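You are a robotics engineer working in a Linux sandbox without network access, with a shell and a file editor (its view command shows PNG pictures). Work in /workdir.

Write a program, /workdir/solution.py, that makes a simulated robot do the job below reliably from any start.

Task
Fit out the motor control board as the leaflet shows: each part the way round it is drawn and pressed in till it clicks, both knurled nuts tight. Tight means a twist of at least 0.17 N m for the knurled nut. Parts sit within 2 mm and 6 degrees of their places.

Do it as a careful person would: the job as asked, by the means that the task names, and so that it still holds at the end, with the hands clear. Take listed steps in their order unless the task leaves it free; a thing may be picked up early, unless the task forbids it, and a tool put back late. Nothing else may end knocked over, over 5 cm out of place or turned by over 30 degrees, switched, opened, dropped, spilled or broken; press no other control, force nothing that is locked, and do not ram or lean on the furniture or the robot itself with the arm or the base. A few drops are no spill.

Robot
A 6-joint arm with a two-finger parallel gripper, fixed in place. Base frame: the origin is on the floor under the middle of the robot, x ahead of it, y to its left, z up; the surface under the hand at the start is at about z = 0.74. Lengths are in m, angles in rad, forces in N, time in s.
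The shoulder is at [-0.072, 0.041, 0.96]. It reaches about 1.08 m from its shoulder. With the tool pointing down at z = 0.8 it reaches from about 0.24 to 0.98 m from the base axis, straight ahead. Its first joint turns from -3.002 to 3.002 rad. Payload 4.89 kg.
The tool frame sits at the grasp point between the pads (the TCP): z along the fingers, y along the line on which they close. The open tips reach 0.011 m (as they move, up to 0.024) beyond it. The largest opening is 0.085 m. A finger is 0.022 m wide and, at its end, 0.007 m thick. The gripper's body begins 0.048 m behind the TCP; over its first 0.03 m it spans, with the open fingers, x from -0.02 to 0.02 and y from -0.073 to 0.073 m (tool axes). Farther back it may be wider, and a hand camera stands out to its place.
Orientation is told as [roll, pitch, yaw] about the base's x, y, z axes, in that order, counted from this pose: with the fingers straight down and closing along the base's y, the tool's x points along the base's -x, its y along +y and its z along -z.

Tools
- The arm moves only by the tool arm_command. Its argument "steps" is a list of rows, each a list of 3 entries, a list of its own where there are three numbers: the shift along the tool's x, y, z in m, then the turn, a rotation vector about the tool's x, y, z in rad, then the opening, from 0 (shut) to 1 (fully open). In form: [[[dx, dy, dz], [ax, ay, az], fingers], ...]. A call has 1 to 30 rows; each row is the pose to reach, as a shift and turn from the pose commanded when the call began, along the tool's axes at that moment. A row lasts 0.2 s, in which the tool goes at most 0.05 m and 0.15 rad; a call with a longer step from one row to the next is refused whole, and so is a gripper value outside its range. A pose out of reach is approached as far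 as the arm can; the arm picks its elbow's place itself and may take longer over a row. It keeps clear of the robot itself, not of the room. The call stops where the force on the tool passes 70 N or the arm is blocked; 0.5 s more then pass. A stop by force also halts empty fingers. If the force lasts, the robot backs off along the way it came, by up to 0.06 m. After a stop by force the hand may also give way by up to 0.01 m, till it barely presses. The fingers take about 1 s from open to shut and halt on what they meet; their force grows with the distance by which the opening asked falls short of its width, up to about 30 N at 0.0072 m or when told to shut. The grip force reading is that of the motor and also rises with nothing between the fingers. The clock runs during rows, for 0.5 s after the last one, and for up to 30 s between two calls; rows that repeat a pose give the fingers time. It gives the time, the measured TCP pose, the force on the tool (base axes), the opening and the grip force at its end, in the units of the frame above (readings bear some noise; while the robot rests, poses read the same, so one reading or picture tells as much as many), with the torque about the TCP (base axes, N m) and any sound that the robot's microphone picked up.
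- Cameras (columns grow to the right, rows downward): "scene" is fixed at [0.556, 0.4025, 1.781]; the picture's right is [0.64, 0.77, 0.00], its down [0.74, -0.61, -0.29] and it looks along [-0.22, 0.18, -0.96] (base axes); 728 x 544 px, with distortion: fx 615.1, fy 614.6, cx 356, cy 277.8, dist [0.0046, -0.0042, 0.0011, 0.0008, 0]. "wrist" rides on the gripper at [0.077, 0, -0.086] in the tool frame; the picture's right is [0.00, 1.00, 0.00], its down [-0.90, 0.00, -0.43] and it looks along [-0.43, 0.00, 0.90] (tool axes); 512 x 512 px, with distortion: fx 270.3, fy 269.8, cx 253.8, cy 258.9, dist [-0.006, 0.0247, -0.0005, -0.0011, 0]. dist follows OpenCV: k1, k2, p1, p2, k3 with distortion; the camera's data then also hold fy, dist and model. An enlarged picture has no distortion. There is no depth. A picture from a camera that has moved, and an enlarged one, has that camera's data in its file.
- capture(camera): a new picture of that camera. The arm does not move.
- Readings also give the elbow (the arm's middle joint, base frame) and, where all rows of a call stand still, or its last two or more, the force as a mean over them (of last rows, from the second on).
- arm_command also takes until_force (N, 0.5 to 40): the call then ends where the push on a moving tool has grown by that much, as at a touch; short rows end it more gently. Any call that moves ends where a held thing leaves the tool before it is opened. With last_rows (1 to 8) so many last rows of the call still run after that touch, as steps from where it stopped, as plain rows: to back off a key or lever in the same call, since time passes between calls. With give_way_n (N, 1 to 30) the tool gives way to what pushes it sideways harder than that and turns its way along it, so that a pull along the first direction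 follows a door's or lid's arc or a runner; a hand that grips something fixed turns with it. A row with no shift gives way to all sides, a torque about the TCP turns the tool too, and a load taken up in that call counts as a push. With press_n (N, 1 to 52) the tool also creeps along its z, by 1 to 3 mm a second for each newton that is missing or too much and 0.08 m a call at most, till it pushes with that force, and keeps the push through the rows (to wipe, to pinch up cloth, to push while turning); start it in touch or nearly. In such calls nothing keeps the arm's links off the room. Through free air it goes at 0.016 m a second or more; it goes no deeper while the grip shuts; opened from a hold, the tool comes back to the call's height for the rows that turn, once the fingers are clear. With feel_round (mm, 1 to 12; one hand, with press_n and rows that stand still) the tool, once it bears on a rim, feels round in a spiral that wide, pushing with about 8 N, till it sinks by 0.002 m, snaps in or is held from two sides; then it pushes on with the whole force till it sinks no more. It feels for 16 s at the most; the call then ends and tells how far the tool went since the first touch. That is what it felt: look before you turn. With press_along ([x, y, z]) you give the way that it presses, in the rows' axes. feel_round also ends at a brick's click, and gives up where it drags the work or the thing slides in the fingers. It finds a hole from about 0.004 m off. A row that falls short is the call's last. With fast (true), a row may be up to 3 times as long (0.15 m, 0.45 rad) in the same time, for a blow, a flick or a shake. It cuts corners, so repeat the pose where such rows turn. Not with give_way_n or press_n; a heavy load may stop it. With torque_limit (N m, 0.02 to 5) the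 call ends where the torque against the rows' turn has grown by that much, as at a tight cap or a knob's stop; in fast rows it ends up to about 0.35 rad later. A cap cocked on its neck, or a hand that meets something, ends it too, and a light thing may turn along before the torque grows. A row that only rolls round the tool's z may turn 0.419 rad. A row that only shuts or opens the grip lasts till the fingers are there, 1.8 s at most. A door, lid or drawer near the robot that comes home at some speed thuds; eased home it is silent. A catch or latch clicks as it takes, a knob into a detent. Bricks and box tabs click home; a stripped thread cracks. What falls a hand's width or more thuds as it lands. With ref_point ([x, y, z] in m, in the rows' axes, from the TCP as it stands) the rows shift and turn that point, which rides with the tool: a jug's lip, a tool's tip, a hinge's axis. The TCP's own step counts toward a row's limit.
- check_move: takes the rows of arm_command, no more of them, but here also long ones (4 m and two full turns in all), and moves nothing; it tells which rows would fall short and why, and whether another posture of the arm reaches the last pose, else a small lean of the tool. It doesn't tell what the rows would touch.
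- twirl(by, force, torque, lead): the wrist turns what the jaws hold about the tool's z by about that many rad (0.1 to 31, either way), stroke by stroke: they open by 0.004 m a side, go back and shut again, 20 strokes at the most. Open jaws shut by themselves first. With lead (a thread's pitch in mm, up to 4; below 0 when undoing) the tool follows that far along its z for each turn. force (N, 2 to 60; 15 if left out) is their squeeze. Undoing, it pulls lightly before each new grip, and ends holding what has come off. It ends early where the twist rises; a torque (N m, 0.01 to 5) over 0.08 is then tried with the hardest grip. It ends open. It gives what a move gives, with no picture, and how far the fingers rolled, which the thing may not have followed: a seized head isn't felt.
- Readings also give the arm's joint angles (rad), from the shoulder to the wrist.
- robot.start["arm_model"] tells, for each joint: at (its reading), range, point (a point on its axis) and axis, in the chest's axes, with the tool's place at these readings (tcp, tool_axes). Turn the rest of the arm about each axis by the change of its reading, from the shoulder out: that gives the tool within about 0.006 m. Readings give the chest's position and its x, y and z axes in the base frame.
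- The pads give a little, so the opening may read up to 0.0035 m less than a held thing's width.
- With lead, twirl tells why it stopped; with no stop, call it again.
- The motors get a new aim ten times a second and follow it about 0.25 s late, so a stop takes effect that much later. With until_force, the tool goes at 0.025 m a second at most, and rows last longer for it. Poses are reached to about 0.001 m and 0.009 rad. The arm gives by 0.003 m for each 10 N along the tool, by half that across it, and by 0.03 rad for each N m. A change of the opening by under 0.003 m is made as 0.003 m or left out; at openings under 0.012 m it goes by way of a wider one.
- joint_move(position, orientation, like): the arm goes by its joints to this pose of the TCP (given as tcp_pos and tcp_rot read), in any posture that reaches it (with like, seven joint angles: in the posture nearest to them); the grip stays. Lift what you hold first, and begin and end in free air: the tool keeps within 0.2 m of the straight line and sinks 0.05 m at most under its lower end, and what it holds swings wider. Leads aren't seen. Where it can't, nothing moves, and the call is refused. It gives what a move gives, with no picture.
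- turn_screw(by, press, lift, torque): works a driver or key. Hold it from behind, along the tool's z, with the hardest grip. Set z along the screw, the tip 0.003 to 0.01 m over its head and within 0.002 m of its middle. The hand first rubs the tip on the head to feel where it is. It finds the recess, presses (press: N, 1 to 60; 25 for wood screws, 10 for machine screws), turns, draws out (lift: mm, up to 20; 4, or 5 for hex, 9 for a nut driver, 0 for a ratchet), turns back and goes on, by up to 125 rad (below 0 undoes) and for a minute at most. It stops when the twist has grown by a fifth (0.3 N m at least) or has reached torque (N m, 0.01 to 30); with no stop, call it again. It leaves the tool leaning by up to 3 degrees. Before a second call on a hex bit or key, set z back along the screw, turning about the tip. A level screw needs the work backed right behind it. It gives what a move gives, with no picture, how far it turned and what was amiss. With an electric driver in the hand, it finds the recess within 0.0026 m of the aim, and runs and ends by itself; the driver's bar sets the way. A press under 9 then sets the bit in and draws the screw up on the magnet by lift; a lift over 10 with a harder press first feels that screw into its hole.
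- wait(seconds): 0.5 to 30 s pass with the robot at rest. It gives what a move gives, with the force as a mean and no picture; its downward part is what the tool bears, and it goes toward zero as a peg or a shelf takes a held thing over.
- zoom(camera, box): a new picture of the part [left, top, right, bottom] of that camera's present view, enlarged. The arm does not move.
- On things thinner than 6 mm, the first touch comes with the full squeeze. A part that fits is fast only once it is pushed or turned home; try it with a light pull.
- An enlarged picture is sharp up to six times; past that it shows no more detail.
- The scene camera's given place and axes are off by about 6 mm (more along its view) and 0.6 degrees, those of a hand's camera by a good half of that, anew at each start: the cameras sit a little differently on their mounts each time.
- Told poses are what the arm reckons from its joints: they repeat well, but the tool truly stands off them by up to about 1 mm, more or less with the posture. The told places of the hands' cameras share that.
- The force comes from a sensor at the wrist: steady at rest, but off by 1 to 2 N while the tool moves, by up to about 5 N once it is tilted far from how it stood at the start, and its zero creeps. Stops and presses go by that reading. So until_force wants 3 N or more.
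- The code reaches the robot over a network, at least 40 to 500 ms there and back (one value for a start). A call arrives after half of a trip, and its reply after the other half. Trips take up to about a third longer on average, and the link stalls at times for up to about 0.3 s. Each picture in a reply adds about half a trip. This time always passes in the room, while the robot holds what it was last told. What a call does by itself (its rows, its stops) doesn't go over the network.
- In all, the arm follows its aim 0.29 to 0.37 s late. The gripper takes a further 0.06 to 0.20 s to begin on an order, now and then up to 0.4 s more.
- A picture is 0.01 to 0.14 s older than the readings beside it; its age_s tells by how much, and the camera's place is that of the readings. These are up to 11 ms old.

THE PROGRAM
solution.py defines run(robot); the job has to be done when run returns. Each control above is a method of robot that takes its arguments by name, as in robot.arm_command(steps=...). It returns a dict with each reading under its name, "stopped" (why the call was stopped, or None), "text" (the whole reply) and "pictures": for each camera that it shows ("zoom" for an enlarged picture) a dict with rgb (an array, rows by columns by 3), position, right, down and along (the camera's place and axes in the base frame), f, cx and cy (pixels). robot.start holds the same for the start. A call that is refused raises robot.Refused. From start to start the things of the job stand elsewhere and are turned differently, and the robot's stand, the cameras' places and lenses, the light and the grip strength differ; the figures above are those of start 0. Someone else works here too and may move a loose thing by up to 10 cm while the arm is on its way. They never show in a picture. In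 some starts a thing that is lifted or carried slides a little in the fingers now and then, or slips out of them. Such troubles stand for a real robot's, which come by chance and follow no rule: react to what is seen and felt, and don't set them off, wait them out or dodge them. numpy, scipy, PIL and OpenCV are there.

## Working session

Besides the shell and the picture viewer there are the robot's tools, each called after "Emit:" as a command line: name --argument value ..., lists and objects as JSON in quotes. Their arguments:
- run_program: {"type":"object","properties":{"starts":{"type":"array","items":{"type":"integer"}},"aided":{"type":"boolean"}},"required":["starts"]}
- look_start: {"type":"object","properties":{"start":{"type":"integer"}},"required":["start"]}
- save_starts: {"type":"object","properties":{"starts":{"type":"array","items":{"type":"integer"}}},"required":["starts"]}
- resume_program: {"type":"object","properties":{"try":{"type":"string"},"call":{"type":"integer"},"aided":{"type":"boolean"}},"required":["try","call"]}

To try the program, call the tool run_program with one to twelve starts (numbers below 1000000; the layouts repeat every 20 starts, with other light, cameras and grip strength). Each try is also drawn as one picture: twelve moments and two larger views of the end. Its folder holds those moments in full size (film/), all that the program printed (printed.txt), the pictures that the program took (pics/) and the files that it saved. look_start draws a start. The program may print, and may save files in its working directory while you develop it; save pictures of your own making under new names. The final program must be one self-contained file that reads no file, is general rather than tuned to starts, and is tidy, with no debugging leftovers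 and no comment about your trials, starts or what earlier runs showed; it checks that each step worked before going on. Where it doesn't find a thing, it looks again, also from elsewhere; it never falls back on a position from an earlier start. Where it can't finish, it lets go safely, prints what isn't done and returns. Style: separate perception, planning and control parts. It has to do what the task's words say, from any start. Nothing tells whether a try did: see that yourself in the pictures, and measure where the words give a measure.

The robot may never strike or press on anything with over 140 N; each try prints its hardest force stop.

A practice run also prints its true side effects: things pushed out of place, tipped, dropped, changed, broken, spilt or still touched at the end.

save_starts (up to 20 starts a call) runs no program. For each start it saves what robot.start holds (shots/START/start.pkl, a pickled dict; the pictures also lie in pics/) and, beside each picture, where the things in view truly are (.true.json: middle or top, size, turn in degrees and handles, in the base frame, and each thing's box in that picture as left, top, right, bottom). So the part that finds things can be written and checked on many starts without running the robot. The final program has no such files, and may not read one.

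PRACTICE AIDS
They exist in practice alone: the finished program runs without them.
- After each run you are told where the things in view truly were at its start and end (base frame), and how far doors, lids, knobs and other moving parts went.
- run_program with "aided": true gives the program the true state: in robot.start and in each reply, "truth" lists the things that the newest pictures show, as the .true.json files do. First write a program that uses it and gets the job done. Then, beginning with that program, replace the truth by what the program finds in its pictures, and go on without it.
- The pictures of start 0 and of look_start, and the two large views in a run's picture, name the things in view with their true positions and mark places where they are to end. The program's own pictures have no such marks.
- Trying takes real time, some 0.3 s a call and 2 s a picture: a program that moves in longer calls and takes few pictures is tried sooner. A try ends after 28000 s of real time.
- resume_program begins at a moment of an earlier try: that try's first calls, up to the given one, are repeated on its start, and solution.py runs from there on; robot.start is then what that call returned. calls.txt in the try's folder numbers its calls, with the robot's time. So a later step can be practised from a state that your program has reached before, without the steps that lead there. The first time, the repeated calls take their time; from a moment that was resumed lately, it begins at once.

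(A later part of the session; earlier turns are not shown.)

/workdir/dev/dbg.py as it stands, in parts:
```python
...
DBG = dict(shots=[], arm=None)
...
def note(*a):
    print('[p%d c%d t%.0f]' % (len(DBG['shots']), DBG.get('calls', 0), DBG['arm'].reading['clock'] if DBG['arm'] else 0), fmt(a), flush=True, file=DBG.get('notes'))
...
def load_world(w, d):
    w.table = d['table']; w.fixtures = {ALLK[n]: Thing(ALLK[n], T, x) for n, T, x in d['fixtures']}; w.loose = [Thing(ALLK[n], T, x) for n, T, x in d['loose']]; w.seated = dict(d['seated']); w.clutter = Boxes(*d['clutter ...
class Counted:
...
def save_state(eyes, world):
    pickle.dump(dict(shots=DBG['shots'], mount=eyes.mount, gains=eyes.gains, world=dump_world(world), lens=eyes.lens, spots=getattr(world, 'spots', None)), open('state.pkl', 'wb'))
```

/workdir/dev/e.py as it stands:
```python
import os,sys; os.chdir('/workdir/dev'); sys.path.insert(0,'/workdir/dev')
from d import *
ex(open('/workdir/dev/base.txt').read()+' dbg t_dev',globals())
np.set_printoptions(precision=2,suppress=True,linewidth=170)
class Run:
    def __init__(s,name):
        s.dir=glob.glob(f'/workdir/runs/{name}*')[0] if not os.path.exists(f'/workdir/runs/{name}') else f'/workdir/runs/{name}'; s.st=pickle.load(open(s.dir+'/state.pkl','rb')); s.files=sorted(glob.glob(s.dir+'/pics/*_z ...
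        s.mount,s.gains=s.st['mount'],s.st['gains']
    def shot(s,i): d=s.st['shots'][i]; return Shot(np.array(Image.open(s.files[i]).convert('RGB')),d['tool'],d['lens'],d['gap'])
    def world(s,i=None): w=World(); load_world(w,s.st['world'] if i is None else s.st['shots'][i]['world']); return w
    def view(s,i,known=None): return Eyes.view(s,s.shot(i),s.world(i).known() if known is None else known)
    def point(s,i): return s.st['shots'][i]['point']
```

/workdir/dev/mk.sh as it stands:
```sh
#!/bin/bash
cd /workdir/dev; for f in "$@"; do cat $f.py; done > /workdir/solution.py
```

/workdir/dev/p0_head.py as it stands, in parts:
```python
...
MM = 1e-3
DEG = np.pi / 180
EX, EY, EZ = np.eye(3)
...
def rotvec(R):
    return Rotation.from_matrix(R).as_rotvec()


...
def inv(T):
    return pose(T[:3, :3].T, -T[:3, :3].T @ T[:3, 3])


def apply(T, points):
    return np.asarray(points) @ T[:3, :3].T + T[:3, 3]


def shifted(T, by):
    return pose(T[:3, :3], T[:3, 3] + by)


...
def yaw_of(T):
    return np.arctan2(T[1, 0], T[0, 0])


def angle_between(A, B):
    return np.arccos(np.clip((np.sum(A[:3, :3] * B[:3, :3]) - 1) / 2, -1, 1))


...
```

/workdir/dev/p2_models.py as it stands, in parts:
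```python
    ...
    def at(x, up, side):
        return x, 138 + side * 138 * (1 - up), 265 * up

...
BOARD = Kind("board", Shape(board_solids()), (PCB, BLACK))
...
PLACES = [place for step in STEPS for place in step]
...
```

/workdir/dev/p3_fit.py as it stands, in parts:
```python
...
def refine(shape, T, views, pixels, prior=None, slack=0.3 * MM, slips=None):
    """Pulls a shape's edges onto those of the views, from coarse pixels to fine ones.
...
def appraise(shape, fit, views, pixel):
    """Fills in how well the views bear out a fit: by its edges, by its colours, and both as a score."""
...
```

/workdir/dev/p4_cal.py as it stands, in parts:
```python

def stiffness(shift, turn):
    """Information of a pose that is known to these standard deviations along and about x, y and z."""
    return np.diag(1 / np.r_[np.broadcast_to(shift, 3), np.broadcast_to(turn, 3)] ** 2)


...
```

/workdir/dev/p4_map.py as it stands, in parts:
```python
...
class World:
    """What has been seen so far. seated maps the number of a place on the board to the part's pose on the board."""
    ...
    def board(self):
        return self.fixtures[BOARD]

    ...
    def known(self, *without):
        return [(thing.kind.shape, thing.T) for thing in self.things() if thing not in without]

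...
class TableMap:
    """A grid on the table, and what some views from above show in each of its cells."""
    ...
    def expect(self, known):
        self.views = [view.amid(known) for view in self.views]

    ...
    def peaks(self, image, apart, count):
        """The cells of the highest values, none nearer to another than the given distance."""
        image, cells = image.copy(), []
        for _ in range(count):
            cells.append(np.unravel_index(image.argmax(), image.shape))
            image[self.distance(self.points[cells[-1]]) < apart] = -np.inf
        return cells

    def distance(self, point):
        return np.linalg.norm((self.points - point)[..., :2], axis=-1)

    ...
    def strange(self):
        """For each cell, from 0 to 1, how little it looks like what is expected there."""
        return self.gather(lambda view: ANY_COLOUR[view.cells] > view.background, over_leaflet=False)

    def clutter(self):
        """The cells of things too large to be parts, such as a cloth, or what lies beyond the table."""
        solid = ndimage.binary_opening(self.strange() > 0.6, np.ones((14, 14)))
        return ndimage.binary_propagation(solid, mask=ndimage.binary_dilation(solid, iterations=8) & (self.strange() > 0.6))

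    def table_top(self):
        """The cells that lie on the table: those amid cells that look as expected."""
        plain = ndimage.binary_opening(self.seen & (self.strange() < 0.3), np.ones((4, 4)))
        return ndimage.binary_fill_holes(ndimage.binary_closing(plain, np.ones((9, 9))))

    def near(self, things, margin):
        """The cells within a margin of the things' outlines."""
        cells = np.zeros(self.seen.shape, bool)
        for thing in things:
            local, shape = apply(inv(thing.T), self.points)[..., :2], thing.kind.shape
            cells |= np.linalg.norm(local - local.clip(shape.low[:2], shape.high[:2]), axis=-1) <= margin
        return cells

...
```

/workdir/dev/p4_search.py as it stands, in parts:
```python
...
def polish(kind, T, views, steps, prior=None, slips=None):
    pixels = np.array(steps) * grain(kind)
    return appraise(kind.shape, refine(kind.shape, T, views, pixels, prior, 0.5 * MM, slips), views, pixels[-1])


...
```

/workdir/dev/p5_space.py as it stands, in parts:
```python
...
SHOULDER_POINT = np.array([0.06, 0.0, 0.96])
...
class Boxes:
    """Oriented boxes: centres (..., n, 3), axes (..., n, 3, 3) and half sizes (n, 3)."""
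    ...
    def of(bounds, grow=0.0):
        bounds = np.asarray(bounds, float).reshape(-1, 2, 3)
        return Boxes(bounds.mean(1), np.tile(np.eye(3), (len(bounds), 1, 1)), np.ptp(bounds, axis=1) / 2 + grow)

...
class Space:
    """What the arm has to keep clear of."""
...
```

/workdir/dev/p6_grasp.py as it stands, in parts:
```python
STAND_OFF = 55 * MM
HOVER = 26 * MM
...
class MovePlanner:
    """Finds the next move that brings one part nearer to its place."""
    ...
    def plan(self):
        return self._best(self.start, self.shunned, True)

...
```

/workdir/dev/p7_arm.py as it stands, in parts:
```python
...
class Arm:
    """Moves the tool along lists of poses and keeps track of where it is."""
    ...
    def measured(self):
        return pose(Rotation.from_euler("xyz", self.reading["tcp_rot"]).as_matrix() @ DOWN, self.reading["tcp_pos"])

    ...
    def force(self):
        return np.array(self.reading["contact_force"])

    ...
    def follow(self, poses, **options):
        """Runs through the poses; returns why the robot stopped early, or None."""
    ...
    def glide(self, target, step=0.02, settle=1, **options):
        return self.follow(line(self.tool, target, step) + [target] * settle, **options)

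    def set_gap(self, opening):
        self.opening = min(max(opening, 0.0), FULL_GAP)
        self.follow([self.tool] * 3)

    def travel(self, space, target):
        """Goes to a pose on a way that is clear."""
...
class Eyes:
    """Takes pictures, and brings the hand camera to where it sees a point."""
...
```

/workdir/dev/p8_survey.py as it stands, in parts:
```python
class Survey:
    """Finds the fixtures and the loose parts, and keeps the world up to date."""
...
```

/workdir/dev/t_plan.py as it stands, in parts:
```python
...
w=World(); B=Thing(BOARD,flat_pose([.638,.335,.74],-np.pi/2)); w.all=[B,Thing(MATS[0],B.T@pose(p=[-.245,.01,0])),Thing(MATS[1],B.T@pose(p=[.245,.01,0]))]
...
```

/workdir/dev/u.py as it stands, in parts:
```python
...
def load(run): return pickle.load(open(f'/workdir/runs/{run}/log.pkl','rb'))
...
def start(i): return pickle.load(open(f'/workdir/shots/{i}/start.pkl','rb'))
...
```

View /workdir/start0/pics/000_scene.png

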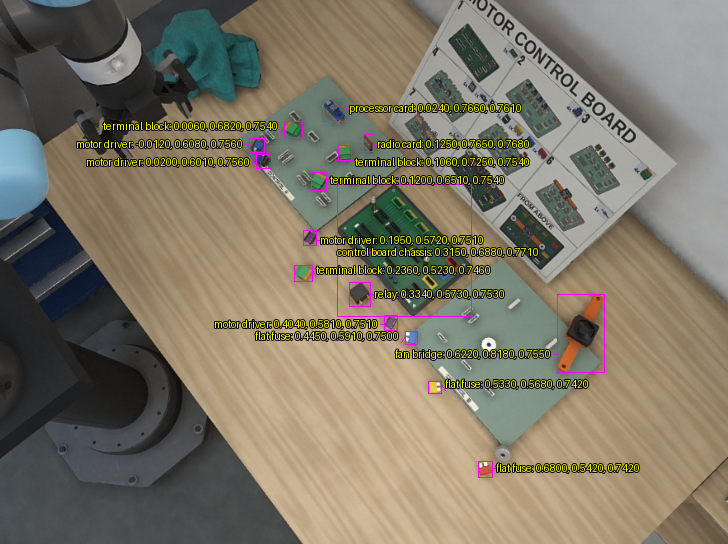

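```bash
cd /workdir/dev; cat d.py t_dev.py t_plan.py; cat > /tmp/s.py <<'E'
exec(open('/workdir/dev/e.py').read())
for s in (0,4,5,7,9,16):
    r=Run(f'011_start{s}'); w=r.world()
    print(s,'board',w.board.T[:3,3]*1e3,yaw_of(w.board.T)/DEG)
    print('   ',' '.join('%s:%.0f(z%.0f)'%(t.kind.name.split()[0][:5],np.arccos(t.T[2,2])/DEG,(apply(t.T,t.kind.shape.corners)[:,2].min()-w.table)*1e3) for t in w.loose))
E
OMP_NUM_THREADS=1 python3 /tmp/s.py; head -c 1500 /workdir/shots/9/pics/*scene*.true.json
```

```text
import glob,json,time,sys
from u import *
def ex(names,g):
    for f in names.split(): exec(compile(open(f'/workdir/dev/{f}.py').read(),f,'exec'),g)
def load9(run):
    log,tr=pickle.load(open(f'/workdir/runs/{run}/log.pkl','rb'))
    fs=sorted(glob.glob(f'/workdir/runs/{run}/pics/*_zoom.png')); assert len(fs)==len(log)
    for l,f in zip(log,fs): l['file']=f
    return log,tr
def rgb(l): return np.array(Image.open(l['file']).convert('RGB'))
np.set_printoptions(precision=2,suppress=True,linewidth=170)
from u import *
def camT(pic):
    C=np.c_[pic['right'],pic['down'],pic['along']]; U,_,V=np.linalg.svd(C); return pose(U@V,pic['position'])
def mkview(pic,X=np.eye(4),gain=1): return View(pic['rgb'].astype(np.float32)*np.float32(gain),camT(pic)@X,pic['f'],pic['cx'],pic['cy'])
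def overlay(shape,T,view,rad=None,size=500,g=.7,pixel=None,more=()):
    c=apply(T,shape.middle); rad=rad or shape.radius*1.2
    v=view.around(c,rad,pixel or 1e-5); k=size/max(v.size)
    im=gam(np.clip(cv2.resize(v.rgb,None,fx=k,fy=k,interpolation=cv2.INTER_CUBIC),0,255),g)
    for s,t in [(shape,T),*more]:
        e=Edges(s,t,v)
        for u in (v.project(e.points)+.5)*k-.5: cv2.circle(im,(int(round(u[0]*16)),int(round(u[1]*16))),14,(255,0,255),-1,cv2.LINE_AA,4)
    return im
def tune(build,P,free,groups,pixel,rounds=4,width=1.5,pri=3.):
    """groups: list of (pose, [views]); every view gets its own shift, every group its own pose"""
    P=dict(P); P0=dict(P); st=[[T.copy(),np.zeros((len(V),3))] for T,V in groups]
    for it in range(rounds):
        S=Shape(build(P)); D=[(Shape(build({**P,k:P[k]+.01})).quads-S.quads)/.01 for k in free]
        m=len(free); Hs=np.eye(m)/pri**2; gs=-np.array([P[k]-P0[k] for k in free])/pri**2
        for s,(T,V) in zip(st,groups):
            f=refine(S,s[0],V,[pixel],slips=s[1],slack=.5*MM); s[0],s[1]=f.T,f.slips
            n=m+6+3*len(V); H=np.zeros((n,n)); g=np.zeros(n); H[m+6:,m+6:]=np.eye(n-m-6)/(.5*MM)**2; g[m+6:]=-s[1].ravel()/(.5*MM)**2
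            H[m:m+6,m:m+6]+=np.eye(6)
            piv=apply(f.T,S.middle)
            for k,v in enumerate(V):
                e=Edges(S,shifted(f.T,f.slips[k]),v.around(piv,S.radius+9*pixel,pixel))
                if len(e.points)<5: continue
                J=np.zeros((len(e.points),n)); J[:,m:m+6]=e.slopes(piv); J[:,m+6+3*k:m+9+3*k]=J[:,m:m+3]
                fa,ed,sh=e.source
                for j,d in enumerate(D):
                    J[:,j]=np.sum(((d[fa,ed]*(1-sh[:,None])+d[fa,(ed+1)%4]*sh[:,None])@f.T[:3,:3].T)*J[:,m:m+3],1)
                o,w=e.pull(np.zeros(len(J)),width); w=w*.3
                H+=(J*w[:,None]).T@J; g+=J.T@(w*o)*(1+.8/width**2)
            K=H[:m,m:]@np.linalg.inv(H[m:,m:]); Hs+=H[:m,:m]-K@H[m:,:m]; gs+=g[:m]-K@g[m:]
        x=np.linalg.solve(Hs,gs)
        for k,d in zip(free,x): P[k]+=d
    sd=np.sqrt(np.diag(np.linalg.inv(Hs)))
    print(' '.join(f'{k}={P[k]:.2f}'+(f'(±{s:.1f})' if s>.1 else '') for k,s in zip(free,sd)))
    return P,st
import time
for f in 'p0_head p1_shapes p2_models p3_colour p3_fit p5_space p6_grasp t_world'.split(): exec(open(f'/workdir/dev/{f}.py').read())
np.set_printoptions(precision=3,suppress=True,linewidth=160)
w=World(); B=Thing(BOARD,flat_pose([.638,.335,.74],-np.pi/2)); w.all=[B,Thing(MATS[0],B.T@pose(p=[-.245,.01,0])),Thing(MATS[1],B.T@pose(p=[.245,.01,0]))]
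spots=[apply(B.T,[x,y,0]) for y in(-.2,-.16) for x in(0,-.1,.1)]
for kind,down in((DRIVER,(0,0,1)),(DRIVER,(0,1,.14)),(TERMINAL,(0,1,0)),(FUSES[0],(0,1,-.05)),(FUSES[2],(0,0,1)),(RELAY,(1,0,0)),(PROCESSOR,(0,1,.245)),(NUT,(0,0,-1)),(BRIDGE,(0,0,-1)),(RADIO,(0,1,0))):
    t=Thing(kind,rest_pose(kind.shape,down,np.array([.45,.5,.74]),1.)); place=B.T@[p for k,p in PLACES if k is kind][0]
    for i in range(4):
        t0=time.time(); m=MovePlanner(w,t,place,spots).plan()
        if m is None: print(kind.name,None,time.time()-t0); break
        a,b=t.T@m.hold,m.goal@m.hold
        print(kind.name,'%.1fs'%(time.time()-t0),'w %.1f %.1f'%(m.width*1e3,m.opening*1e3),'tip',apply(m.hold,[0,0,finger_tip(m.width)])*1e3,'lean %.0f %.0f'%(np.sign(a[2,0])*lean_of(a)/DEG,np.sign(b[2,0])*lean_of(b)/DEG),m.fits,m.turns_left,'%.2f'%m.cost,m.back)
        if m.fits: break
        t.T=m.goal
0 board [314.27 688.16 739.85] -0.09471056542358226
    proce:0(z12) knurl:50(z-1) knurl:2(z8) termi:90(z8) termi:90(z8) termi:90(z8) termi:90(z-0) red:87(z-0) radio:0(z11) motor:180(z1) motor:99(z9) motor:98(z9) motor:180(z1) yello:87(z0) blue:87(z8) fan:0(z0) relay:90(z1)
4 board [750.15 273.46 740.43] 4.166666861884108
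    fan:10(z1) relay:90(z8) proce:0(z11) knurl:1(z8) knurl:9(z1) termi:90(z0) termi:90(z8) termi:90(z8) termi:91(z8) red:87(z-0) radio:0(z11) motor:180(z1) motor:98(z9) motor:180(z1) motor:99(z1) yello:87(z9) blue:113(z0)
5 board [673.33 298.01 739.62] -45.155556640520985
    fan:0(z15) proce:104(z9) relay:1(z9) knurl:1(z8) knurl:13(z-1) termi:90(z-0) termi:90(z8) termi:90(z8) termi:90(z8) red:87(z-1) radio:0(z11) motor:180(z1) motor:98(z9) motor:98(z9) motor:103(z1) yello:87(z0) blue:180(z-1)
7 board [798.08 -19.09 740.01] -89.16471862718964
    fan:5(z1) relay:90(z0) blue:87(z8) motor:98(z9) proce:104(z9) knurl:1(z-1) knurl:1(z8) termi:90(z0) termi:90(z8) termi:90(z8) termi:1(z10) red:87(z-0) radio:0(z11) motor:180(z1) motor:178(z1) motor:180(z1) yello:87(z8)
9 board [639.22 334.16 739.58] -45.13508405019733
    fan:5(z0) motor:180(z1) relay:0(z10) proce:0(z11) knurl:1(z8) knurl:1(z8) termi:90(z0) termi:90(z8) termi:90(z8) termi:0(z10) red:86(z-0) radio:0(z11) motor:180(z1) motor:99(z9) motor:98(z9) yello:87(z8) blue:87(z0)
16 board [314.97 738.78 740.  ] -0.09299140808463646
    fan:0(z15) relay:114(z0) proce:0(z11) knurl:1(z8) knurl:1(z8) termi:90(z8) termi:90(z8) termi:90(z8) termi:90(z-0) red:87(z-1) radio:0(z11) motor:180(z1) motor:99(z1) motor:98(z1) motor:103(z1) yello:112(z0) blue:180(z-0)
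{"time_s": 0.0, "things": [{"name": "control board chassis", "centre": [0.639, 0.334, 0.771], "size": [0.21, 0.14, 0.063], "yaw": -45.0, "tilt": 0, "foot_top_z": [0.74, 0.803], "box": [332, 230, 470, 353]}, {"name": "fan bridge", "centre": [0.954, 0.206, 0.755], "size": [0.156, 0.042, 0.016], "yaw": -131.0, "tilt": 5, "foot_top_z": [0.74, 0.77], "box": [556, 354, 625, 415]}, {"name": "motor driver", "centre": [0.323, 0.444, 0.751], "size": [0.02, 0.016, 0.022], "yaw": 44.0, "tilt": 180, "foot_top_z": [0.74, 0.762], "box": [230, 205, 244, 218]}, {"name": "terminal block", "centre": [0.407, 0.434, 0.754], "size": [0.021, 0.013, 0.026], "yaw": 77.0, "tilt": 90, "foot_top_z": [0.748, 0.761], "box": [272, 214, 289, 229]}, {"name": "motor driver", "centre": [0.336, 0.428, 0.751], "size": [0.02, 0.016, 0.022], "yaw": -140.0, "tilt": 180, "foot_top_z": [0.74, 0.762], "box": [235, 213, 249, 228]}, {"name": "terminal block", "centre": [0.401, 0.526, 0.754], "size": [0.021, 0.013, 0.026], "yaw": -38.0, "tilt": 90, "foot_top_z": [0.748, 0.761], "box": [291, 179, 297, 191]}, {"name": "motor driver", "centre": [0.491, 0.436, 0.756], "size": [0.02, 0.016, 0.022], "yaw": -111.0, "tilt": 98, "foot_top_z": [0.746, 0.765], "box": [318, 220, 333, 235]}, {"name": "terminal block", "centre": [0.495, 0.498, 0.762], "size": [0.021, 0.013, 0.026], "yaw": 45.0, "tilt": 0, "foot_top_z": [0.749, 0.775], "box": [327, 191, 341, 206]}, {"name": "motor driver", "centre": [0.575, 0.462, 0.756], "size": [0.02
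```

```bash
cd /workdir/dev; cat >> p8_survey.py <<'E'

    def free_spots(self):
        """Points on bare table in easy reach where a part can be turned over, the handiest first."""
        table, world = self.map, self.world
        table.expect(world.known())
        bare = table.table_top() & ~table.clutter() & (table.strange() < 0.5) & ~table.near(world.fixtures.values(), 0)
        room = ndimage.distance_transform_edt(bare) * table.PITCH
        merit = 3 * np.minimum(room, 0.09) - 0.3 * table.distance(world.board.T[:3, 3])
        merit -= np.maximum(np.abs(table.distance(SHOULDER_POINT) - 0.56) - 0.08, 0)
        cells = table.peaks(np.where(room > 0.035, merit, -np.inf), 0.055, 10)
        return [np.r_[table.points[cell][:2], world.table] for cell in cells if room[cell] > 0.035]
E
cat > embed.py <<'E'
# usage: embed.py run1 run2 ... -> st.py
exec(open('/workdir/dev/e.py').read())
import base64,zlib
out=pickle.load(open('embedded.pkl','rb')) if os.path.exists('embedded.pkl') else {}
for name in sys.argv[1:]:
    r=Run(name); s=int(name.split('start')[1]); w=r.world()
    sv=Survey(None,None,w); idx=[i for i,d in enumerate(r.st['shots']) if d['radius']==.21]
    sv.map=TableMap([r.view(i,[]) for i in idx],w.board.T[:3,3],.72,w.table); spots=sv.free_spots()
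    print(s,len(idx),np.array(spots)[:,:2].round(2).tolist())
    st=pickle.load(open(f'/workdir/shots/{s}/start.pkl','rb'))
    out[s]=dict(key=list(st['tcp_pos']),mount=r.mount,gains=r.gains,world=r.st['world'],spots=spots)
pickle.dump(out,open('embedded.pkl','wb'))
def plain(x):
    if isinstance(x,np.ndarray): return ('nd',x.tolist(),str(x.dtype))
    if isinstance(x,np.generic): return x.item()
    if isinstance(x,dict): return {k:plain(v) for k,v in x.items()}
    if isinstance(x,(list,tuple)): return [plain(v) for v in x]
    return x
open('st.py','w').write('''
import base64, zlib
def _un(x):
    if isinstance(x, tuple): return np.array(x[1], x[2])
    if isinstance(x, dict): return {k: _un(v) for k, v in x.items()}
    return [_un(v) for v in x] if isinstance(x, list) else x
EMB = _un(pickle.loads(zlib.decompress(base64.b64decode(%r))))
def restore(robot, eyes, world):
    n, d = min(EMB.items(), key=lambda kv: np.linalg.norm(np.array(kv[1]['key']) - robot.start['tcp_pos']))
    eyes.mount, eyes.gains = d['mount'], d['gains']; load_world(world, d['world']); world.spots = d['spots']; return n
''' % base64.b64encode(zlib.compress(pickle.dumps(plain(out)))).decode())
E
OMP_NUM_THREADS=1 python3 embed.py 011_start{0,4,5,7,9,16}; python3 -c "
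import pickle
for s in (0,4,5,7,9,16): print(pickle.load(open(f'/workdir/shots/{s}/start.pkl','rb'))['tcp_pos'])"
```

```text
0 19 [[0.31, 0.53], [0.26, 0.53], [0.37, 0.53], [0.29, 0.48], [0.34, 0.48], [0.42, 0.5], [0.21, 0.5], [0.39, 0.46], [0.15, 0.5], [0.47, 0.48]]
4 8 [[0.56, 0.24], [0.55, 0.29], [0.56, 0.18], [0.6, 0.13], [0.55, 0.35], [0.51, 0.21], [0.6, 0.07], [0.57, 0.41], [0.6, 0.01], [0.54, 0.01]]
5 10 [[0.56, 0.19], [0.6, 0.15], [0.52, 0.23], [0.54, 0.13], [0.61, 0.09], [0.5, 0.17], [0.56, 0.08], [0.65, 0.05], [0.47, 0.24], [0.6, 0.03]]
7 12 [[0.64, -0.02], [0.64, -0.08], [0.63, 0.04], [0.59, -0.05], [0.62, -0.13], [0.59, 0.01], [0.6, 0.08], [0.55, 0.06], [0.6, 0.14], [0.6, -0.2]]
9 9 [[0.53, 0.22], [0.57, 0.18], [0.49, 0.26], [0.51, 0.17], [0.58, 0.13], [0.62, 0.09], [0.53, 0.11], [0.43, 0.28], [0.57, 0.07], [0.47, 0.21]]
16 9 [[0.31, 0.58], [0.26, 0.58], [0.37, 0.56], [0.41, 0.53], [0.15, 0.55], [0.21, 0.56], [0.1, 0.52], [0.04, 0.53], [0.47, 0.53], [-0.01, 0.55]]
[0.0614, 0.4574, 1.0784]
[0.4392, 0.4464, 0.9813]
[0.5289, -0.0722, 0.9789]
[0.5057, 0.3929, 0.9944]
[0.4661, 0.342, 0.9806]
[0.4371, 0.3122, 1.057]
```

```bash
cd /workdir/dev; python3 - <<'E'
s=open('p4_cal.py').read()
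s=s.replace('''def stiffness(shift, turn):
    """Information of a pose that is known to these standard deviations along and about x, y and z."""
    return np.diag(1 / np.r_[np.broadcast_to(shift, 3), np.broadcast_to(turn, 3)] ** 2)''','''def stiffness(shift, turn, frame=np.eye(4)):
    """Information of a pose that is known to these standard deviations along and about a frame's axes."""
    axes = np.kron(np.eye(2), frame[:3, :3])
    return axes / np.r_[np.broadcast_to(shift, 3), np.broadcast_to(turn, 3)] ** 2 @ axes.T''')
open('p4_cal.py','w').write(s)
E
cat > x7.py <<'E'
def run(robot):
    robot=Counted(robot); arm=Arm(robot); DBG['arm']=arm; w=World(); eyes=Eyes(robot,arm,w); restore(robot,eyes,w)
    def rd(tag):
        r=arm.reading; d=inv(arm.tool)@arm.measured()
        note(tag,'F',str(np.array(r['contact_force'])),'Tq',str(np.array(r['wrist_torque'])*100),'gap %.1f'%(arm.gap*1e3),'gf',r['grasp_force'],'meas-cmd',arm.measured()[:3,3]-arm.tool[:3,3],[(k,r[k]) for k in r if k not in KEYS],r['stopped'])
    def shoot(p,rad):
        a=arm.tool; s=eyes.shoot(p,rad); note('  resync',s.tool[:3,3]-a[:3,3],rotvec(s.tool[:3,:3]@a[:3,:3].T)); return s
    KEYS=set(robot.start)|{'stopped','text','pictures'}
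    try:
      for num in (4,13,9,8):
        kind,place=PLACES[num]
        thing=max([t for t in w.loose if t.kind is kind],key=lambda t:t.T[2,2])
        t0=time.time(); move=MovePlanner(w,thing,w.board.T@place,w.spots).plan()
        if move is None or not move.fits: note(kind.name,'no direct'); continue
        note('====',kind.name,'plan %.1fs'%(time.time()-t0),'hold',move.hold[:3,3],str(move.hold[:3,:3].round(2).tolist()),move.width*1e3,move.opening*1e3)
        arm.opening=move.opening
        arm.travel(Space(w),shifted(thing.T@move.hold,move.back*STAND_OFF)); rd('standoff')
        s=shoot(thing.middle,kind.shape.radius+12*MM)
        f=polish(kind,thing.T,[eyes.view(s,w.known(thing))],(4,2.5,1.5,1),(thing.T,stiffness([1.5*MM,1.5*MM,.7*MM],[.03,.03,.05])))
        note('fit',f,'d',f.T[:3,3]-thing.T[:3,3],'slip',f.slips[0],angle_between(f.T,thing.T)/DEG)
        thing.T=shifted(f.T,f.slips[0])
        g=thing.T@move.hold
        arm.glide(shifted(g,move.back*15*MM),settle=0); rd('near')
        arm.glide(g,step=2*MM,until_force=5); rd('down')
        s=shoot(thing.middle,kind.shape.radius+12*MM)
        arm.set_gap(0); rd('shut')
        s=shoot(thing.middle,kind.shape.radius+12*MM)
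        w.loose.remove(thing); held=inv(move.hold)
        for k in range(5): arm.glide(shifted(arm.tool,2*MM*EZ),settle=0); rd('lift')
        arm.glide(shifted(arm.tool,25*MM*EZ)); rd('up')
        def look(rad,tag):
            nonlocal held
            T=arm.tool@held; s=shoot(apply(T,kind.shape.middle*[1,1,0]),rad); T=s.tool@held
            f=refine(kind.shape,T,[eyes.view(s,w.known())],np.array([.6,.4,.25,.17,.15])*MM,(T,stiffness([1*MM,.5*MM,1*MM],[.02,.08,.02],s.tool)),1e-6)
            f=appraise(kind.shape,f,[eyes.view(s,w.known())],.15*MM)
            new=inv(s.tool)@f.T; note(tag,f,'in tool d',new[:3,3]-held[:3,3],rotvec(new[:3,:3]@held[:3,:3].T),'sd',np.sqrt(np.diag(np.linalg.inv(f.information)))); held=new
            return s
        look(kind.shape.radius+10*MM,'held')
        arm.load=Boxes.of(kind.shape.boxes).at(held)
        goal=inv(w.board.T)@move.goal; B=w.board.T
        arm.travel(Space(w),shifted(B@goal@inv(held),HOVER*EZ)); rd('hover')
        for h in (10*MM,10*MM):
            s=look(50*MM,'hover')
            v=eyes.view(s,w.known(w.board)+[(kind.shape,s.tool@held)])
            f=appraise(BOARD.shape,refine(BOARD.shape,B,[v],np.array([1,.6,.4,.25,.2])*MM,(w.board.T,stiffness(1.5*MM,.004)),1e-6),[v],.2*MM)
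            note('board',f,'d at place',(f.T@goal-B@goal)[:3,3],rotvec(f.T[:3,:3]@B[:3,:3].T)); B=f.T
            arm.glide(shifted(B@goal@inv(held),h*EZ),settle=2); rd('above')
        end=B@goal@inv(held); top=arm.tool; f0=arm.force
        for k in range(1,24):
            arm.follow([shifted(top,-k*MM*EZ)]); rd('in %.1f'%((arm.measured()[2,3]-end[2,3])*1e3))
            if arm.force[2]-f0[2]>30: break
        arm.follow([shifted(end,0*EZ)]*2); rd('relax')
        look(kind.shape.radius+10*MM,'seated')
        arm.set_gap(move.width+5*MM); rd('open'); arm.load=Boxes.of([])
        arm.glide(shifted(arm.tool,40*MM*EZ)); 
        s=shoot(apply(B@goal,kind.shape.middle),50*MM)
        w.seated[num]=goal
    finally: save_state(eyes,w)
E
./mk.sh $(cat base.txt) dbg st x7
```

```text
(no output)
```

Emit:
run_program --starts '[9]'

```text
start 9: the program ran to its end; ended at 211 s after 179 calls; force stops 0; side effects: none; picture: runs/012_start9/film.png
truly, at the start (base frame, m): control board chassis middle [0.639, 0.334, 0.771], turned -45.0 degrees; fan bridge middle [0.954, 0.206, 0.755], turned -131.0 degrees; motor driver middle [0.323, 0.444, 0.751], turned 44.0 degrees; terminal block middle [0.407, 0.434, 0.754], turned 77.0 degrees; motor driver middle [0.336, 0.428, 0.751], turned -140.0 degrees; terminal block middle [0.401, 0.526, 0.754], turned -38.0 degrees; motor driver middle [0.491, 0.436, 0.756], turned -111.0 degrees; terminal block middle [0.495, 0.498, 0.762], turned 45.0 degrees; motor driver middle [0.575, 0.462, 0.756], turned 82.0 degrees; terminal block middle [0.519, 0.288, 0.746], turned 89.0 degrees; flat fuse middle [0.968, 0.347, 0.742], turned -54.0 degrees; flat fuse middle [0.576, 0.247, 0.742], turned -29.0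 degrees; flat fuse middle [0.735, 0.144, 0.75], turned -15.0 degrees; relay middle [0.76, 0.22, 0.765], turned 45.0 degrees; processor card middle [0.488, 0.595, 0.761], turned -45.0 degrees; radio card middle [0.559, 0.523, 0.768], turned -45.0 degrees
truly, at the end (base frame, m): control board chassis middle [0.639, 0.335, 0.771], turned -45.0 degrees; fan bridge middle [0.954, 0.206, 0.755], turned -131.0 degrees; motor driver middle [0.336, 0.428, 0.751], turned -140.0 degrees; motor driver middle [0.491, 0.436, 0.756], turned -111.0 degrees; terminal block middle [0.622, 0.414, 0.769], turned -45.0 degrees; terminal block middle [0.519, 0.288, 0.746], turned 89.0 degrees; flat fuse middle [0.968, 0.347, 0.742], turned -54.0 degrees; flat fuse middle [0.576, 0.247, 0.742], turned -29.0 degrees; flat fuse middle [0.735, 0.144, 0.75], turned -15.0 degrees; relay middle [0.661, 0.255, 0.771], turned -45.0 degrees; processor card middle [0.572, 0.348, 0.767], turned -45.0 degrees; radio card middle [0.617, 0.302, 0.775], turned -44.0 degrees; knurled nut middle [0.829, 0.15, 0.755], turned 90.0 degrees; knurled nut middle [0.773, 0.073, 0.755], turned 115.0 degrees; fuse board middle [0.819, 0.168, 0.748], turned -45.0 degrees; module board middle [0.472, 0.515, 0.748], turned -45.0 degrees
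```

```bash
cd /workdir/runs/012_start9; cut -c1-230 notes.txt | head -90; grep -i -m3 -E "click|sound|hear" texts.txt | cut -c1-900
```

```text
[p0 c0 t0] ==== terminal block plan 0.1s hold [-0.   0.  29.7] [[-1.0, 0.0, 0.0], [0.0, 1.0, 0.0], [-0.0, 0.0, -1.0]] 13.00 23.00
[p0 c1 t2] standoff F [0.2 0.1 0.3] Tq [-1.  3.  2.] gap 23.1 gf 0.10 meas-cmd [-0.1  0.2  0. ] [('mean force', [0.35, 0.55, -0.03]), ("joints allow a turn about the tool's z of", [3.142, -2.793])] None
[p1 c2 t2]   resync [0.6 0.1 0.1] [-2.1  0.3  3.4]
[p1 c2 t2] fit fit(s6.37 c2.53 e0.99 sh0.95 [495.3 497.2 756.9] tilt 0) d [-0.1 -0.2  0.5] slip [-0.  -0.   0.2] 0.27
[p1 c3 t4] near F [-0.2  0.   0.2] Tq [ 0. -3.  1.] gap 23.1 gf 0.00 meas-cmd [-1.1  0.3 -0.1] [("joints allow a turn about the tool's z of", [3.142, -2.793])] None
[p1 c4 t7] down F [-0.3 -0.2  0.2] Tq [ 4. -4.  2.] gap 23.1 gf 0.20 meas-cmd [-0.3  0.7  0.3] [("joints allow a turn about the tool's z of", [3.142, -2.793])] None
[p2 c5 t7]   resync [0.7 0.4 0. ] [-2.4 -3.5 -5.7]
[p2 c6 t9] shut F [-0.5  0.   0.3] Tq [ 0. -7.  1.] gap 12.8 gf 25.30 meas-cmd [-1.   0.3  0.4] [('mean force', [-0.34, -0.11, 0.39]), ("joints allow a turn about the tool's z of", [3.142, -2.793])] None
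[p3 c7 t9]   resync [0.  0.  0.1] [ 0.1 -0.1  0. ]
[p3 c8 t10] lift F [-0.1  0.  -0.1] Tq [-1. -1.  0.] gap 12.8 gf 25.90 meas-cmd [-0.6  0.1  0.1] [("joints allow a turn about the tool's z of", [3.142, -2.793])] None
[p3 c9 t11] lift F [-0.3 -0.1 -0.1] Tq [ 2. -5.  0.] gap 12.8 gf 25.70 meas-cmd [-0.7  0.2 -0. ] [("joints allow a turn about the tool's z of", [3.142, -2.793])] None
[p3 c10 t12] lift F [-0.2 -0.1  0.2] Tq [ 4. -3.  1.] gap 12.8 gf 25.10 meas-cmd [-0.8  0.3  0.3] [("joints allow a turn about the tool's z of", [3.142, -2.793])] None
[p3 c11 t13] lift F [-0.1  0.  -0.2] Tq [ 1. -2. -1.] gap 12.8 gf 25.50 meas-cmd [-0.6  0.1  0.2] [("joints allow a turn about the tool's z of", [3.142, -2.793])] None
[p3 c12 t14] lift F [-0.5  0.1 -0.5] Tq [-1. -6. -2.] gap 12.8 gf 26.00 meas-cmd [-0.8  0.   0.2] [("joints allow a turn about the tool's z of", [3.142, -2.793])] None
[p3 c13 t16] up F [-0.3  0.2 -0.1] Tq [-5. -5. -1.] gap 12.8 gf 25.50 meas-cmd [-0.4 -0.9  0.1] [("joints allow a turn about the tool's z of", [3.142, -2.793])] None
[p4 c14 t16]   resync [ 0.1 -1.1 -0.2] [-0.4 -0.5  0.1]
[p4 c14 t16] held fit(s6.08 c2.22 e0.96 sh1.00 [495.9 496.  790.7] tilt 1) in tool d [ 0.5 -0.   1.3] [-5.  15.1 -1.4] sd [0.1 0.1 0.2 3.3 3.3 3.6]
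[p4 c15 t20] hover F [-0.1  0.1  0.8] Tq [-1.  2.  1.] gap 12.8 gf 25.70 meas-cmd [-0.6  1.  -0.5] [('mean force', [0.22, 0.19, 0.29]), ("joints allow a turn about the tool's z of", [1.745, -4.189])] None
[p5 c16 t20]   resync [ 0.   0.5 -0.7] [5.1 1.5 4.3]
[p5 c16 t20] hover fit(s4.54 c0.73 e0.95 sh1.00 [622.3 414.1 787.6] tilt 1) in tool d [ 0.1 -0.  -0.1] [-2.4  5.1 -1.1] sd [0.1 0.1 0.3 4.1 4.2 4.6]
[p5 c16 t20] board fit(s4.81 c2.66 e0.94 sh0.39 [639.  333.8 739.6] tilt 0) d at place [-0.3 -0.4 -0.1] [-0.  -2.8  0.2]
[p5 c17 t22] above F [-0.4 -0.1  0.4] Tq [ 2. -6.  1.] gap 12.8 gf 25.60 meas-cmd [-1.   0.3  0.1] [('mean force', [-0.07, 0.02, 0.37]), ("joints allow a turn about the tool's z of", [1.745, -4.189])] None
[p6 c18 t22]   resync [-0.3 -0.1  0. ] [ 1.8  4.6 -3.4]
[p6 c18 t22] hover fit(s4.66 c0.90 e0.94 sh1.00 [621.7 412.8 772.2] tilt 0) in tool d [-0.  -0.1  0.1] [ 4.  -0.3  0.1] sd [0.1 0.1 0.3 4.2 4.2 4.5]
[p6 c18 t22] board fit(s4.59 c2.70 e0.92 sh0.33 [639.  333.9 739.9] tilt 0) d at place [0.1 0.1 0.3] [-1.3  0.3  0. ]
[p6 c19 t24] above F [ 0.  -0.2  0.7] Tq [4. 2. 1.] gap 12.8 gf 25.50 meas-cmd [-0.2  0.1 -0.3] [('mean force', [0.01, -0.11, 0.55]), ("joints allow a turn about the tool's z of", [1.745, -4.189])] None
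[p6 c20 t25] in 8.7 F [ 0.1 -0.3  0.6] Tq [6. 4. 2.] gap 12.8 gf 25.60 meas-cmd [-0.1  0.4 -0.3] [("joints allow a turn about the tool's z of", [1.745, -4.189])] None
[p6 c21 t26] in 7.8 F [ 0.1 -0.2  0.3] Tq [3. 3. 1.] gap 12.8 gf 26.00 meas-cmd [-0.1  0.2 -0.2] [("joints allow a turn about the tool's z of", [1.745, -4.189])] None
[p6 c22 t27] in 6.9 F [ 0.  -0.3  0.1] Tq [4. 0. 2.] gap 12.8 gf 25.20 meas-cmd [-0.1  0.2 -0.1] [("joints allow a turn about the tool's z of", [1.745, -4.189])] None
[p6 c23 t28] in 5.9 F [0. 0. 0.] Tq [0. 1. 2.] gap 12.8 gf 26.30 meas-cmd [-0.3  0.2 -0.1] [("joints allow a turn about the tool's z of", [1.745, -4.189])] None
[p6 c24 t29] in 4.9 F [0.1 0.3 0.2] Tq [-5.  4.  2.] gap 12.8 gf 25.60 meas-cmd [-0.2  0.2 -0.1] [("joints allow a turn about the tool's z of", [1.745, -4.189])] None
[p6 c25 t30] in 4.3 F [-0.8  0.4  1.6] Tq [-3. 10.  3.] gap 12.8 gf 25.70 meas-cmd [-0.7  0.4  0.3] [("joints allow a turn about the tool's z of", [1.745, -4.189])] None
[p6 c26 t31] in 2.8 F [-0.4  0.6  0.5] Tq [1. 4. 2.] gap 12.8 gf 25.90 meas-cmd [-0.6  0.6 -0.2] [("joints allow a turn about the tool's z of", [1.745, -4.189])] None
[p6 c27 t32] in 2.0 F [ 0.  -0.1  1. ] Tq [3. 2. 2.] gap 12.8 gf 26.20 meas-cmd [-0.6  0.5  0. ] [("joints allow a turn about the tool's z of", [1.745, -4.189])] None
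[p6 c28 t33] in 1.3 F [-0.1 -0.1  1.1] Tq [1. 1. 1.] gap 12.8 gf 25.70 meas-cmd [-0.7  0.3  0.3] [("joints allow a turn about the tool's z of", [1.745, -4.189])] None
[p6 c29 t34] in 1.1 F [-0.3  0.   2.9] Tq [0. 0. 1.] gap 12.8 gf 26.20 meas-cmd [-0.6  0.3  1.1] [("joints allow a turn about the tool's z of", [1.745, -4.189])] None
[p6 c30 t35] in 1.1 F [-0.7 -0.1  5.4] Tq [-3.  1.  1.] gap 12.8 gf 25.70 meas-cmd [-0.6  0.3  2.1] [("joints allow a turn about the tool's z of", [1.745, -4.189])] None
[p6 c31 t36] in 1.0 F [-1.  -0.7  7.4] Tq [-1.  8.  2.] gap 12.8 gf 26.30 meas-cmd [-0.6  0.3  3. ] [("joints allow a turn about the tool's z of", [1.745, -4.189])] None
[p6 c32 t38] in 0.9 F [-1.7 -0.8  9.7] Tq [-2.  7.  3.] gap 12.8 gf 25.70 meas-cmd [-0.6  0.3  3.9] [("joints allow a turn about the tool's z of", [1.745, -4.189])] None
[p6 c33 t39] in 0.9 F [-2.1 -1.1 11.6] Tq [-5. 10.  2.] gap 12.8 gf 25.90 meas-cmd [0. 0. 0.] [("joints allow a turn about the tool's z of", [1.745, -4.189])] None
[p6 c34 t40] in 0.0 F [-8.4 -1.4 23.4] Tq [ 3. 32. -4.] gap 12.8 gf 25.60 meas-cmd [0. 0. 0.] [("joints allow a turn about the tool's z of", [1.745, -4.189]), ('heard', 'snap')] None
[p6 c35 t41] in -4.5 F [-10.3  -3.1  26.1] Tq [-6. 19. -4.] gap 12.8 gf 25.20 meas-cmd [-0.1 -0.2  1.5] [("joints allow a turn about the tool's z of", [1.745, -4.189])] None
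[p6 c36 t42] in -4.5 F [-9.1 -1.3 27.5] Tq [-9. 20. -4.] gap 12.8 gf 25.80 meas-cmd [-0.1 -0.2  2.5] [("joints allow a turn about the tool's z of", [1.745, -4.189])] None
[p6 c37 t43] in -4.6 F [-9.6 -2.2 29.6] Tq [ 2. 19. -3.] gap 12.8 gf 25.70 meas-cmd [-0.1 -0.3  3.4] [("joints allow a turn about the tool's z of", [1.745, -4.189])] None
[p6 c38 t44] in -5.8 F [-9.6 -4.2 30.5] Tq [-14.  12.   7.] gap 12.8 gf 25.40 meas-cmd [-0.  -0.3  3.2] [("joints allow a turn about the tool's z of", [1.745, -4.189])] None
[p6 c39 t45] in -6.6 F [-9.6 -4.6 30.3] Tq [-11.  16.   7.] gap 12.8 gf 25.90 meas-cmd [ 0.1 -0.3  3.4] [("joints allow a turn about the tool's z of", [1.745, -4.189])] None
[p6 c40 t46] in -7.3 F [-9.6 -4.6 30.3] Tq [-11.  16.   7.] gap 12.8 gf 25.30 meas-cmd [ 0.2 -0.4  3.7] [("joints allow a turn about the tool's z of", [1.745, -4.189])] None
[p6 c41 t47] in -8.2 F [-9.7 -5.1 30.3] Tq [-6. 17.  6.] gap 12.8 gf 25.80 meas-cmd [ 0.2 -0.4  3.8] [("joints allow a turn about the tool's z of", [1.745, -4.189])] None
[p6 c42 t48] in -9.2 F [-10.2  -4.8  29.9] Tq [-12.  13.   6.] gap 12.8 gf 25.40 meas-cmd [ 0.3 -0.5  3.8] [("joints allow a turn about the tool's z of", [1.745, -4.189])] None
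[p6 c43 t49] relax F [-3.4 -1.2  4.1] Tq [ 1. -8.  5.] gap 12.8 gf 25.10 meas-cmd [0. 0. 0.] [("joints allow a turn about the tool's z of", [1.745, -4.189])] None
[p7 c44 t49]   resync [ 0.8 -0.4 -0.2] [ 0.  -1.2  0.2]
[p7 c44 t49] seated fit(s2.83 c0.77 e0.52 sh0.99 [619.5 416.3 756.4] tilt 22) in tool d [ 5.6  0.4 -3.5] [-22.9 397.9   1. ] sd [0.1 0.2 0.3 3.9 4.1 3.5]
[p7 c45 t52] open F [-0.2 -0.2  0.6] Tq [ 2. -3.  0.] gap 18.0 gf 0.10 meas-cmd [-0.8  0.3  0.2] [('mean force', [-0.33, -0.19, 0.69]), ("joints allow a turn about the tool's z of", [1.745, -4.189])] None
[p8 c47 t53]   resync [ 0.7  0.2 -0.3] [ 0.3 -1.3 -0.3]
[p8 c47 t53] ==== relay plan 0.1s hold [ 4.   0.  31.7] [[1.0, 0.0, 0.0], [0.0, -1.0, 0.0], [0.0, 0.0, -1.0]] 26.00 36.00
[p8 c48 t58] standoff F [-0.5  0.1 -0.1] Tq [-3. -5.  1.] gap 36.1 gf 0.00 meas-cmd [-0.3  0.5 -0.9] [('mean force', [-0.3, -0.02, 0.02]), ("joints allow a turn about the tool's z of", [0.524, -5.411])] None
[p9 c49 t58]   resync [ 0.2  0.2 -0.9] [ 2.  -2.3  5.8]
[p9 c49 t58] fit fit(s5.41 c1.14 e0.99 sh1.28 [760.7 219.5 756.3] tilt 1) d [-0.  -0.  -0.3] slip [-0.  -0.  -0.2] 0.85
[p9 c50 t59] near F [-0.2  0.3  0.5] Tq [-4. -2.  0.] gap 36.1 gf 0.10 meas-cmd [0.1 0.1 0.6] [("joints allow a turn about the tool's z of", [0.524, -5.411])] None
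[p9 c51 t62] down F [-0.2 -0.1  0.2] Tq [ 1. -2.  1.] gap 36.1 gf 0.10 meas-cmd [-0.4  0.3  0.6] [("joints allow a turn about the tool's z of", [0.524, -5.411])] None
[p10 c52 t62]   resync [ 0.2 -0.   0.3] [ 1.  -2.  -0.2]
[p10 c53 t64] shut F [-0.4  0.   0.4] Tq [-3. -4.  1.] gap 26.0 gf 25.70 meas-cmd [-0.5  0.4  0.6] [('mean force', [-0.25, -0.2, 0.53]), ("joints allow a turn about the tool's z of", [0.524, -5.411])] None
[p11 c54 t64]   resync [-0.1 -0.   0.2] [-0.1 -0.2 -0.1]
[p11 c55 t65] lift F [0.1 0.2 0. ] Tq [-2.  4.  1.] gap 26.0 gf 25.50 meas-cmd [-0.4  0.4 -0.3] [("joints allow a turn about the tool's z of", [0.524, -5.411])] None
[p11 c56 t66] lift F [ 0.1  0.  -0.2] Tq [-1.  1.  1.] gap 26.0 gf 25.80 meas-cmd [-0.6 -0.  -0.5] [("joints allow a turn about the tool's z of", [0.524, -5.411])] None
[p11 c57 t68] lift F [ 0.3  0.  -0.5] Tq [1. 4. 1.] gap 26.0 gf 25.80 meas-cmd [-0.6  0.3 -0.4] [("joints allow a turn about the tool's z of", [0.524, -5.411])] None
[p11 c58 t69] lift F [-0.6 -0.1 -0.7] Tq [ 1. -7.  0.] gap 26.0 gf 25.80 meas-cmd [-0.6 -0.   0.4] [("joints allow a turn about the tool's z of", [0.524, -5.411])] None
[p11 c59 t70] lift F [ 0.1  0.2 -0.3] Tq [-2.  3.  0.] gap 26.0 gf 26.20 meas-cmd [-0.5  0.2  0.2] [("joints allow a turn about the tool's z of", [0.524, -5.411])] None
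[p11 c60 t71] up F [ 0.   0.4 -0.4] Tq [-6.  1. -2.] gap 26.0 gf 25.30 meas-cmd [-0.4  0.1  0.3] [("joints allow a turn about the tool's z of", [0.524, -5.411])] None
[p12 c61 t71]   resync [-0.3 -0.3  0. ] [ 0.2  0.4 -0. ]
[p12 c61 t71] held fit(s6.47 c1.91 e0.96 sh1.38 [760.5 219.3 790.9] tilt 1) in tool d [ 0.  -0.   0.8] [4.3 5.  1.1] sd [0.1 0.1 0.1 2.8 2.9 3.2]
[p12 c63 t80] hover F [ 0.  -0.5 -0.1] Tq [8. 0. 1.] gap 26.0 gf 25.10 meas-cmd [-0.2  0.3 -0.3] [('mean force', [0.03, -0.41, -0.23]), ("joints allow a turn about the tool's z of", [5.236, -0.873])] None
[p13 c64 t80]   resync [ 0.2  0.1 -0.4] [ 2.7  2.3 -4.6]
[p13 c64 t80] hover fit(s6.37 c1.80 e0.97 sh1.38 [661.  254.4 787.8] tilt 0) in tool d [-0.1  0.1  0.1] [-2.   1.  -3.1] sd [0.1 0.1 0.1 3.5 3.4 4.2]
[p13 c64 t80] board fit(s4.32 c2.57 e0.83 sh0.38 [639.1 334.3 739.2] tilt 0) d at place [-0.   0.2 -0.4] [-0.2  0.9  0.1]
[p13 c65 t82] above F [-0.5  0.2 -0.1] Tq [-3. -6.  2.] gap 26.0 gf 25.70 meas-cmd [-0.4  0.4  1. ] [('mean force', [-0.21, 0.14, -0.19]), ("joints allow a turn about the tool's z of", [5.236, -0.873])] None
[p14 c66 t82]   resync [0.1 0.1 0.7] [ 0.6  2.2 -1.6]
[p14 c66 t82] hover fit(s6.22 c1.73 e0.96 sh1.38 [661.2 254.3 772.9] tilt 0) in tool d [ 0.3  0.  -0.3] [-2.5  3.8 -0.2] sd [0.1 0.1 0.1 3.5 3.4 4.2]
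[p14 c66 t82] board fit(s4.28 c2.61 e0.87 sh0.31 [639.  334.3 739.3] tilt 0) d at place [-0.1 -0.   0.1] [-0.7  0.9  0.5]
[p14 c67 t84] above F [-0.3 -0.1  0.1] Tq [ 0. -3.  2.] gap 26.0 gf 25.80 meas-cmd [0.1 0.1 0.4] [('mean force', [-0.4, 0.07, 0.03]), ("joints allow a turn about the tool's z of", [5.236, -0.873])] None
[p14 c68 t85] in 9.0 F [-0.5 -0.3  0.1] Tq [ 4. -6.  2.] gap 26.0 gf 25.80 meas-cmd [-0.2  1.4 -0. ] [("joints allow a turn about the tool's z of", [5.236, -0.873])] None
[p14 c69 t86] in 8.3 F [-1.5 -0.6  1.1] Tq [6. 2. 3.] gap 26.0 gf 25.60 meas-cmd [-0.2  0.   0.3] [("joints allow a turn about the tool's z of", [5.236, -0.873])] None
[p14 c70 t87] in 7.9 F [-0.8 -0.6  2.2] Tq [-3.  4.  3.] gap 26.0 gf 25.90 meas-cmd [-0.4  0.6  0.9] [("joints allow a turn about the tool's z of", [5.236, -0.873])] None
[p14 c71 t88] in 7.2 F [-0.5 -0.6  3.7] Tq [6. 3. 4.] gap 26.0 gf 25.70 meas-cmd [-0.5  0.4  1.2] [("joints allow a turn about the tool's z of", [5.236, -0.873])] None
[p14 c72 t89] in 7.0 F [-0.8 -0.5  5. ] Tq [5. 4. 5.] gap 26.0 gf 25.90 meas-cmd [-0.5  0.4  2. ] [("joints allow a turn about the tool's z of", [5.236, -0.873])] None
[p14 c73 t90] in 6.9 F [-1.2 -0.8  7.4] Tq [ 6. 10.  6.] gap 26.0 gf 25.60 meas-cmd [-0.4  0.4  2.9] [("joints allow a turn about the tool's z of", [5.236, -0.873])] None
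[p14 c74 t91] in 6.5 F [-1.3 -1.2  8.9] Tq [ 5. 12.  7.] gap 26.0 gf 25.60 meas-cmd [-0.4  0.2  3.5] [("joints allow a turn about the tool's z of", [5.236, -0.873])] None
[p14 c75 t92] in 6.4 F [-1.7 -3.2  9.9] Tq [-3. 13.  9.] gap 26.0 gf 26.00 meas-cmd [0. 0. 0.] [("joints allow a turn about the tool's z of", [5.236, -0.873])] None
[p14 c76 t94] in 4.0 F [-3.5 -1.7 15.2] Tq [-2. 17.  6.] gap 26.0 gf 25.50 meas-cmd [-0.2 -0.2  3. ] [("joints allow a turn about the tool's z of", [5.236, -0.873])] None
[p14 c77 t95] in 0.8 F [-3.1 -1.2 12.2] Tq [-1.  8.  6.] gap 26.0 gf 26.00 meas-cmd [-0.4 -0.2  0.8] [("joints allow a turn about the tool's z of", [5.236, -0.873]), ('heard', 'snap')] None
34 arm_command {} rows 1 | clock: 39.6 / tcp_pos: [0.6215, 0.4138, 0.7935] / tcp_rot: [-0.005, -0.023, -0.786] / contact_force: [-8.4, -1.4, 23.4] / wrist_torque: [0.03, 0.32, -0.04] / finger_gap: 0.0128 / grasp_force: 25.6 / joint angles: [0.45, 0.719, 0.0, 1.527, 2.248, 1.593, 1.236] / elbow: [0.3091, 0.128, 1.2798] / joints allow a turn about the tool's z of: [1.745, -4.189] / chest position: [-0.0006, -0.0003, 0.9601] / chest axes: [[1.0, 0.0, 0.0007], [0.0, 1.0, 0.0003], [-0.0007, -0.0003, 1.0]] / heard: snap
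77 arm_command {} rows 1 | clock: 94.6 / tcp_pos: [0.6634, 0.2514, 0.7951] / tcp_rot: [0.0, -0.005, 2.354] / contact_force: [-3.1, -1.2, 12.2] / wrist_torque: [-0.01, 0.08, 0.06] / finger_gap: 0.026 / grasp_force: 26.0 / joint angles: [0.187, 0.634, 0.0, 1.679, 2.311, 1.567, -2.168] / elbow: [0.306, 0.0542, 1.302] / joints allow a turn about the tool's z of: [5.236, -0.873] / chest position: [-0.0002, -0.0002, 0.96] / chest axes: [[1.0, 0.0, 0.0003], [0.0, 1.0, 0.0001], [-0.0003, -0.0001, 1.0]] / heard: snap
125 arm_command {} rows 1 | clock: 149.8 / tcp_pos: [0.574, 0.3455, 0.7954] / tcp_rot: [-0.004, 0.025, 2.363] / contact_force: [-1.4, -0.6, 12.1] / wrist_torque: [-0.07, 0.11, 0.02] / finger_gap: 0.0121 / grasp_force: 25.0 / joint angles: [0.382, 0.572, 0.0, 1.799, 2.384, 1.592, -1.981] / elbow: [0.2709, 0.0921, 1.3171] / joints allow a turn about the tool's z of: [4.887, -1.047] / chest position: [-0.0003, -0.0002, 0.9601] / chest axes: [[1.0, 0.0, 0.0003], [0.0, 1.0, 0.0002], [-0.0003, -0.0002, 1.0]] / heard: snap
```

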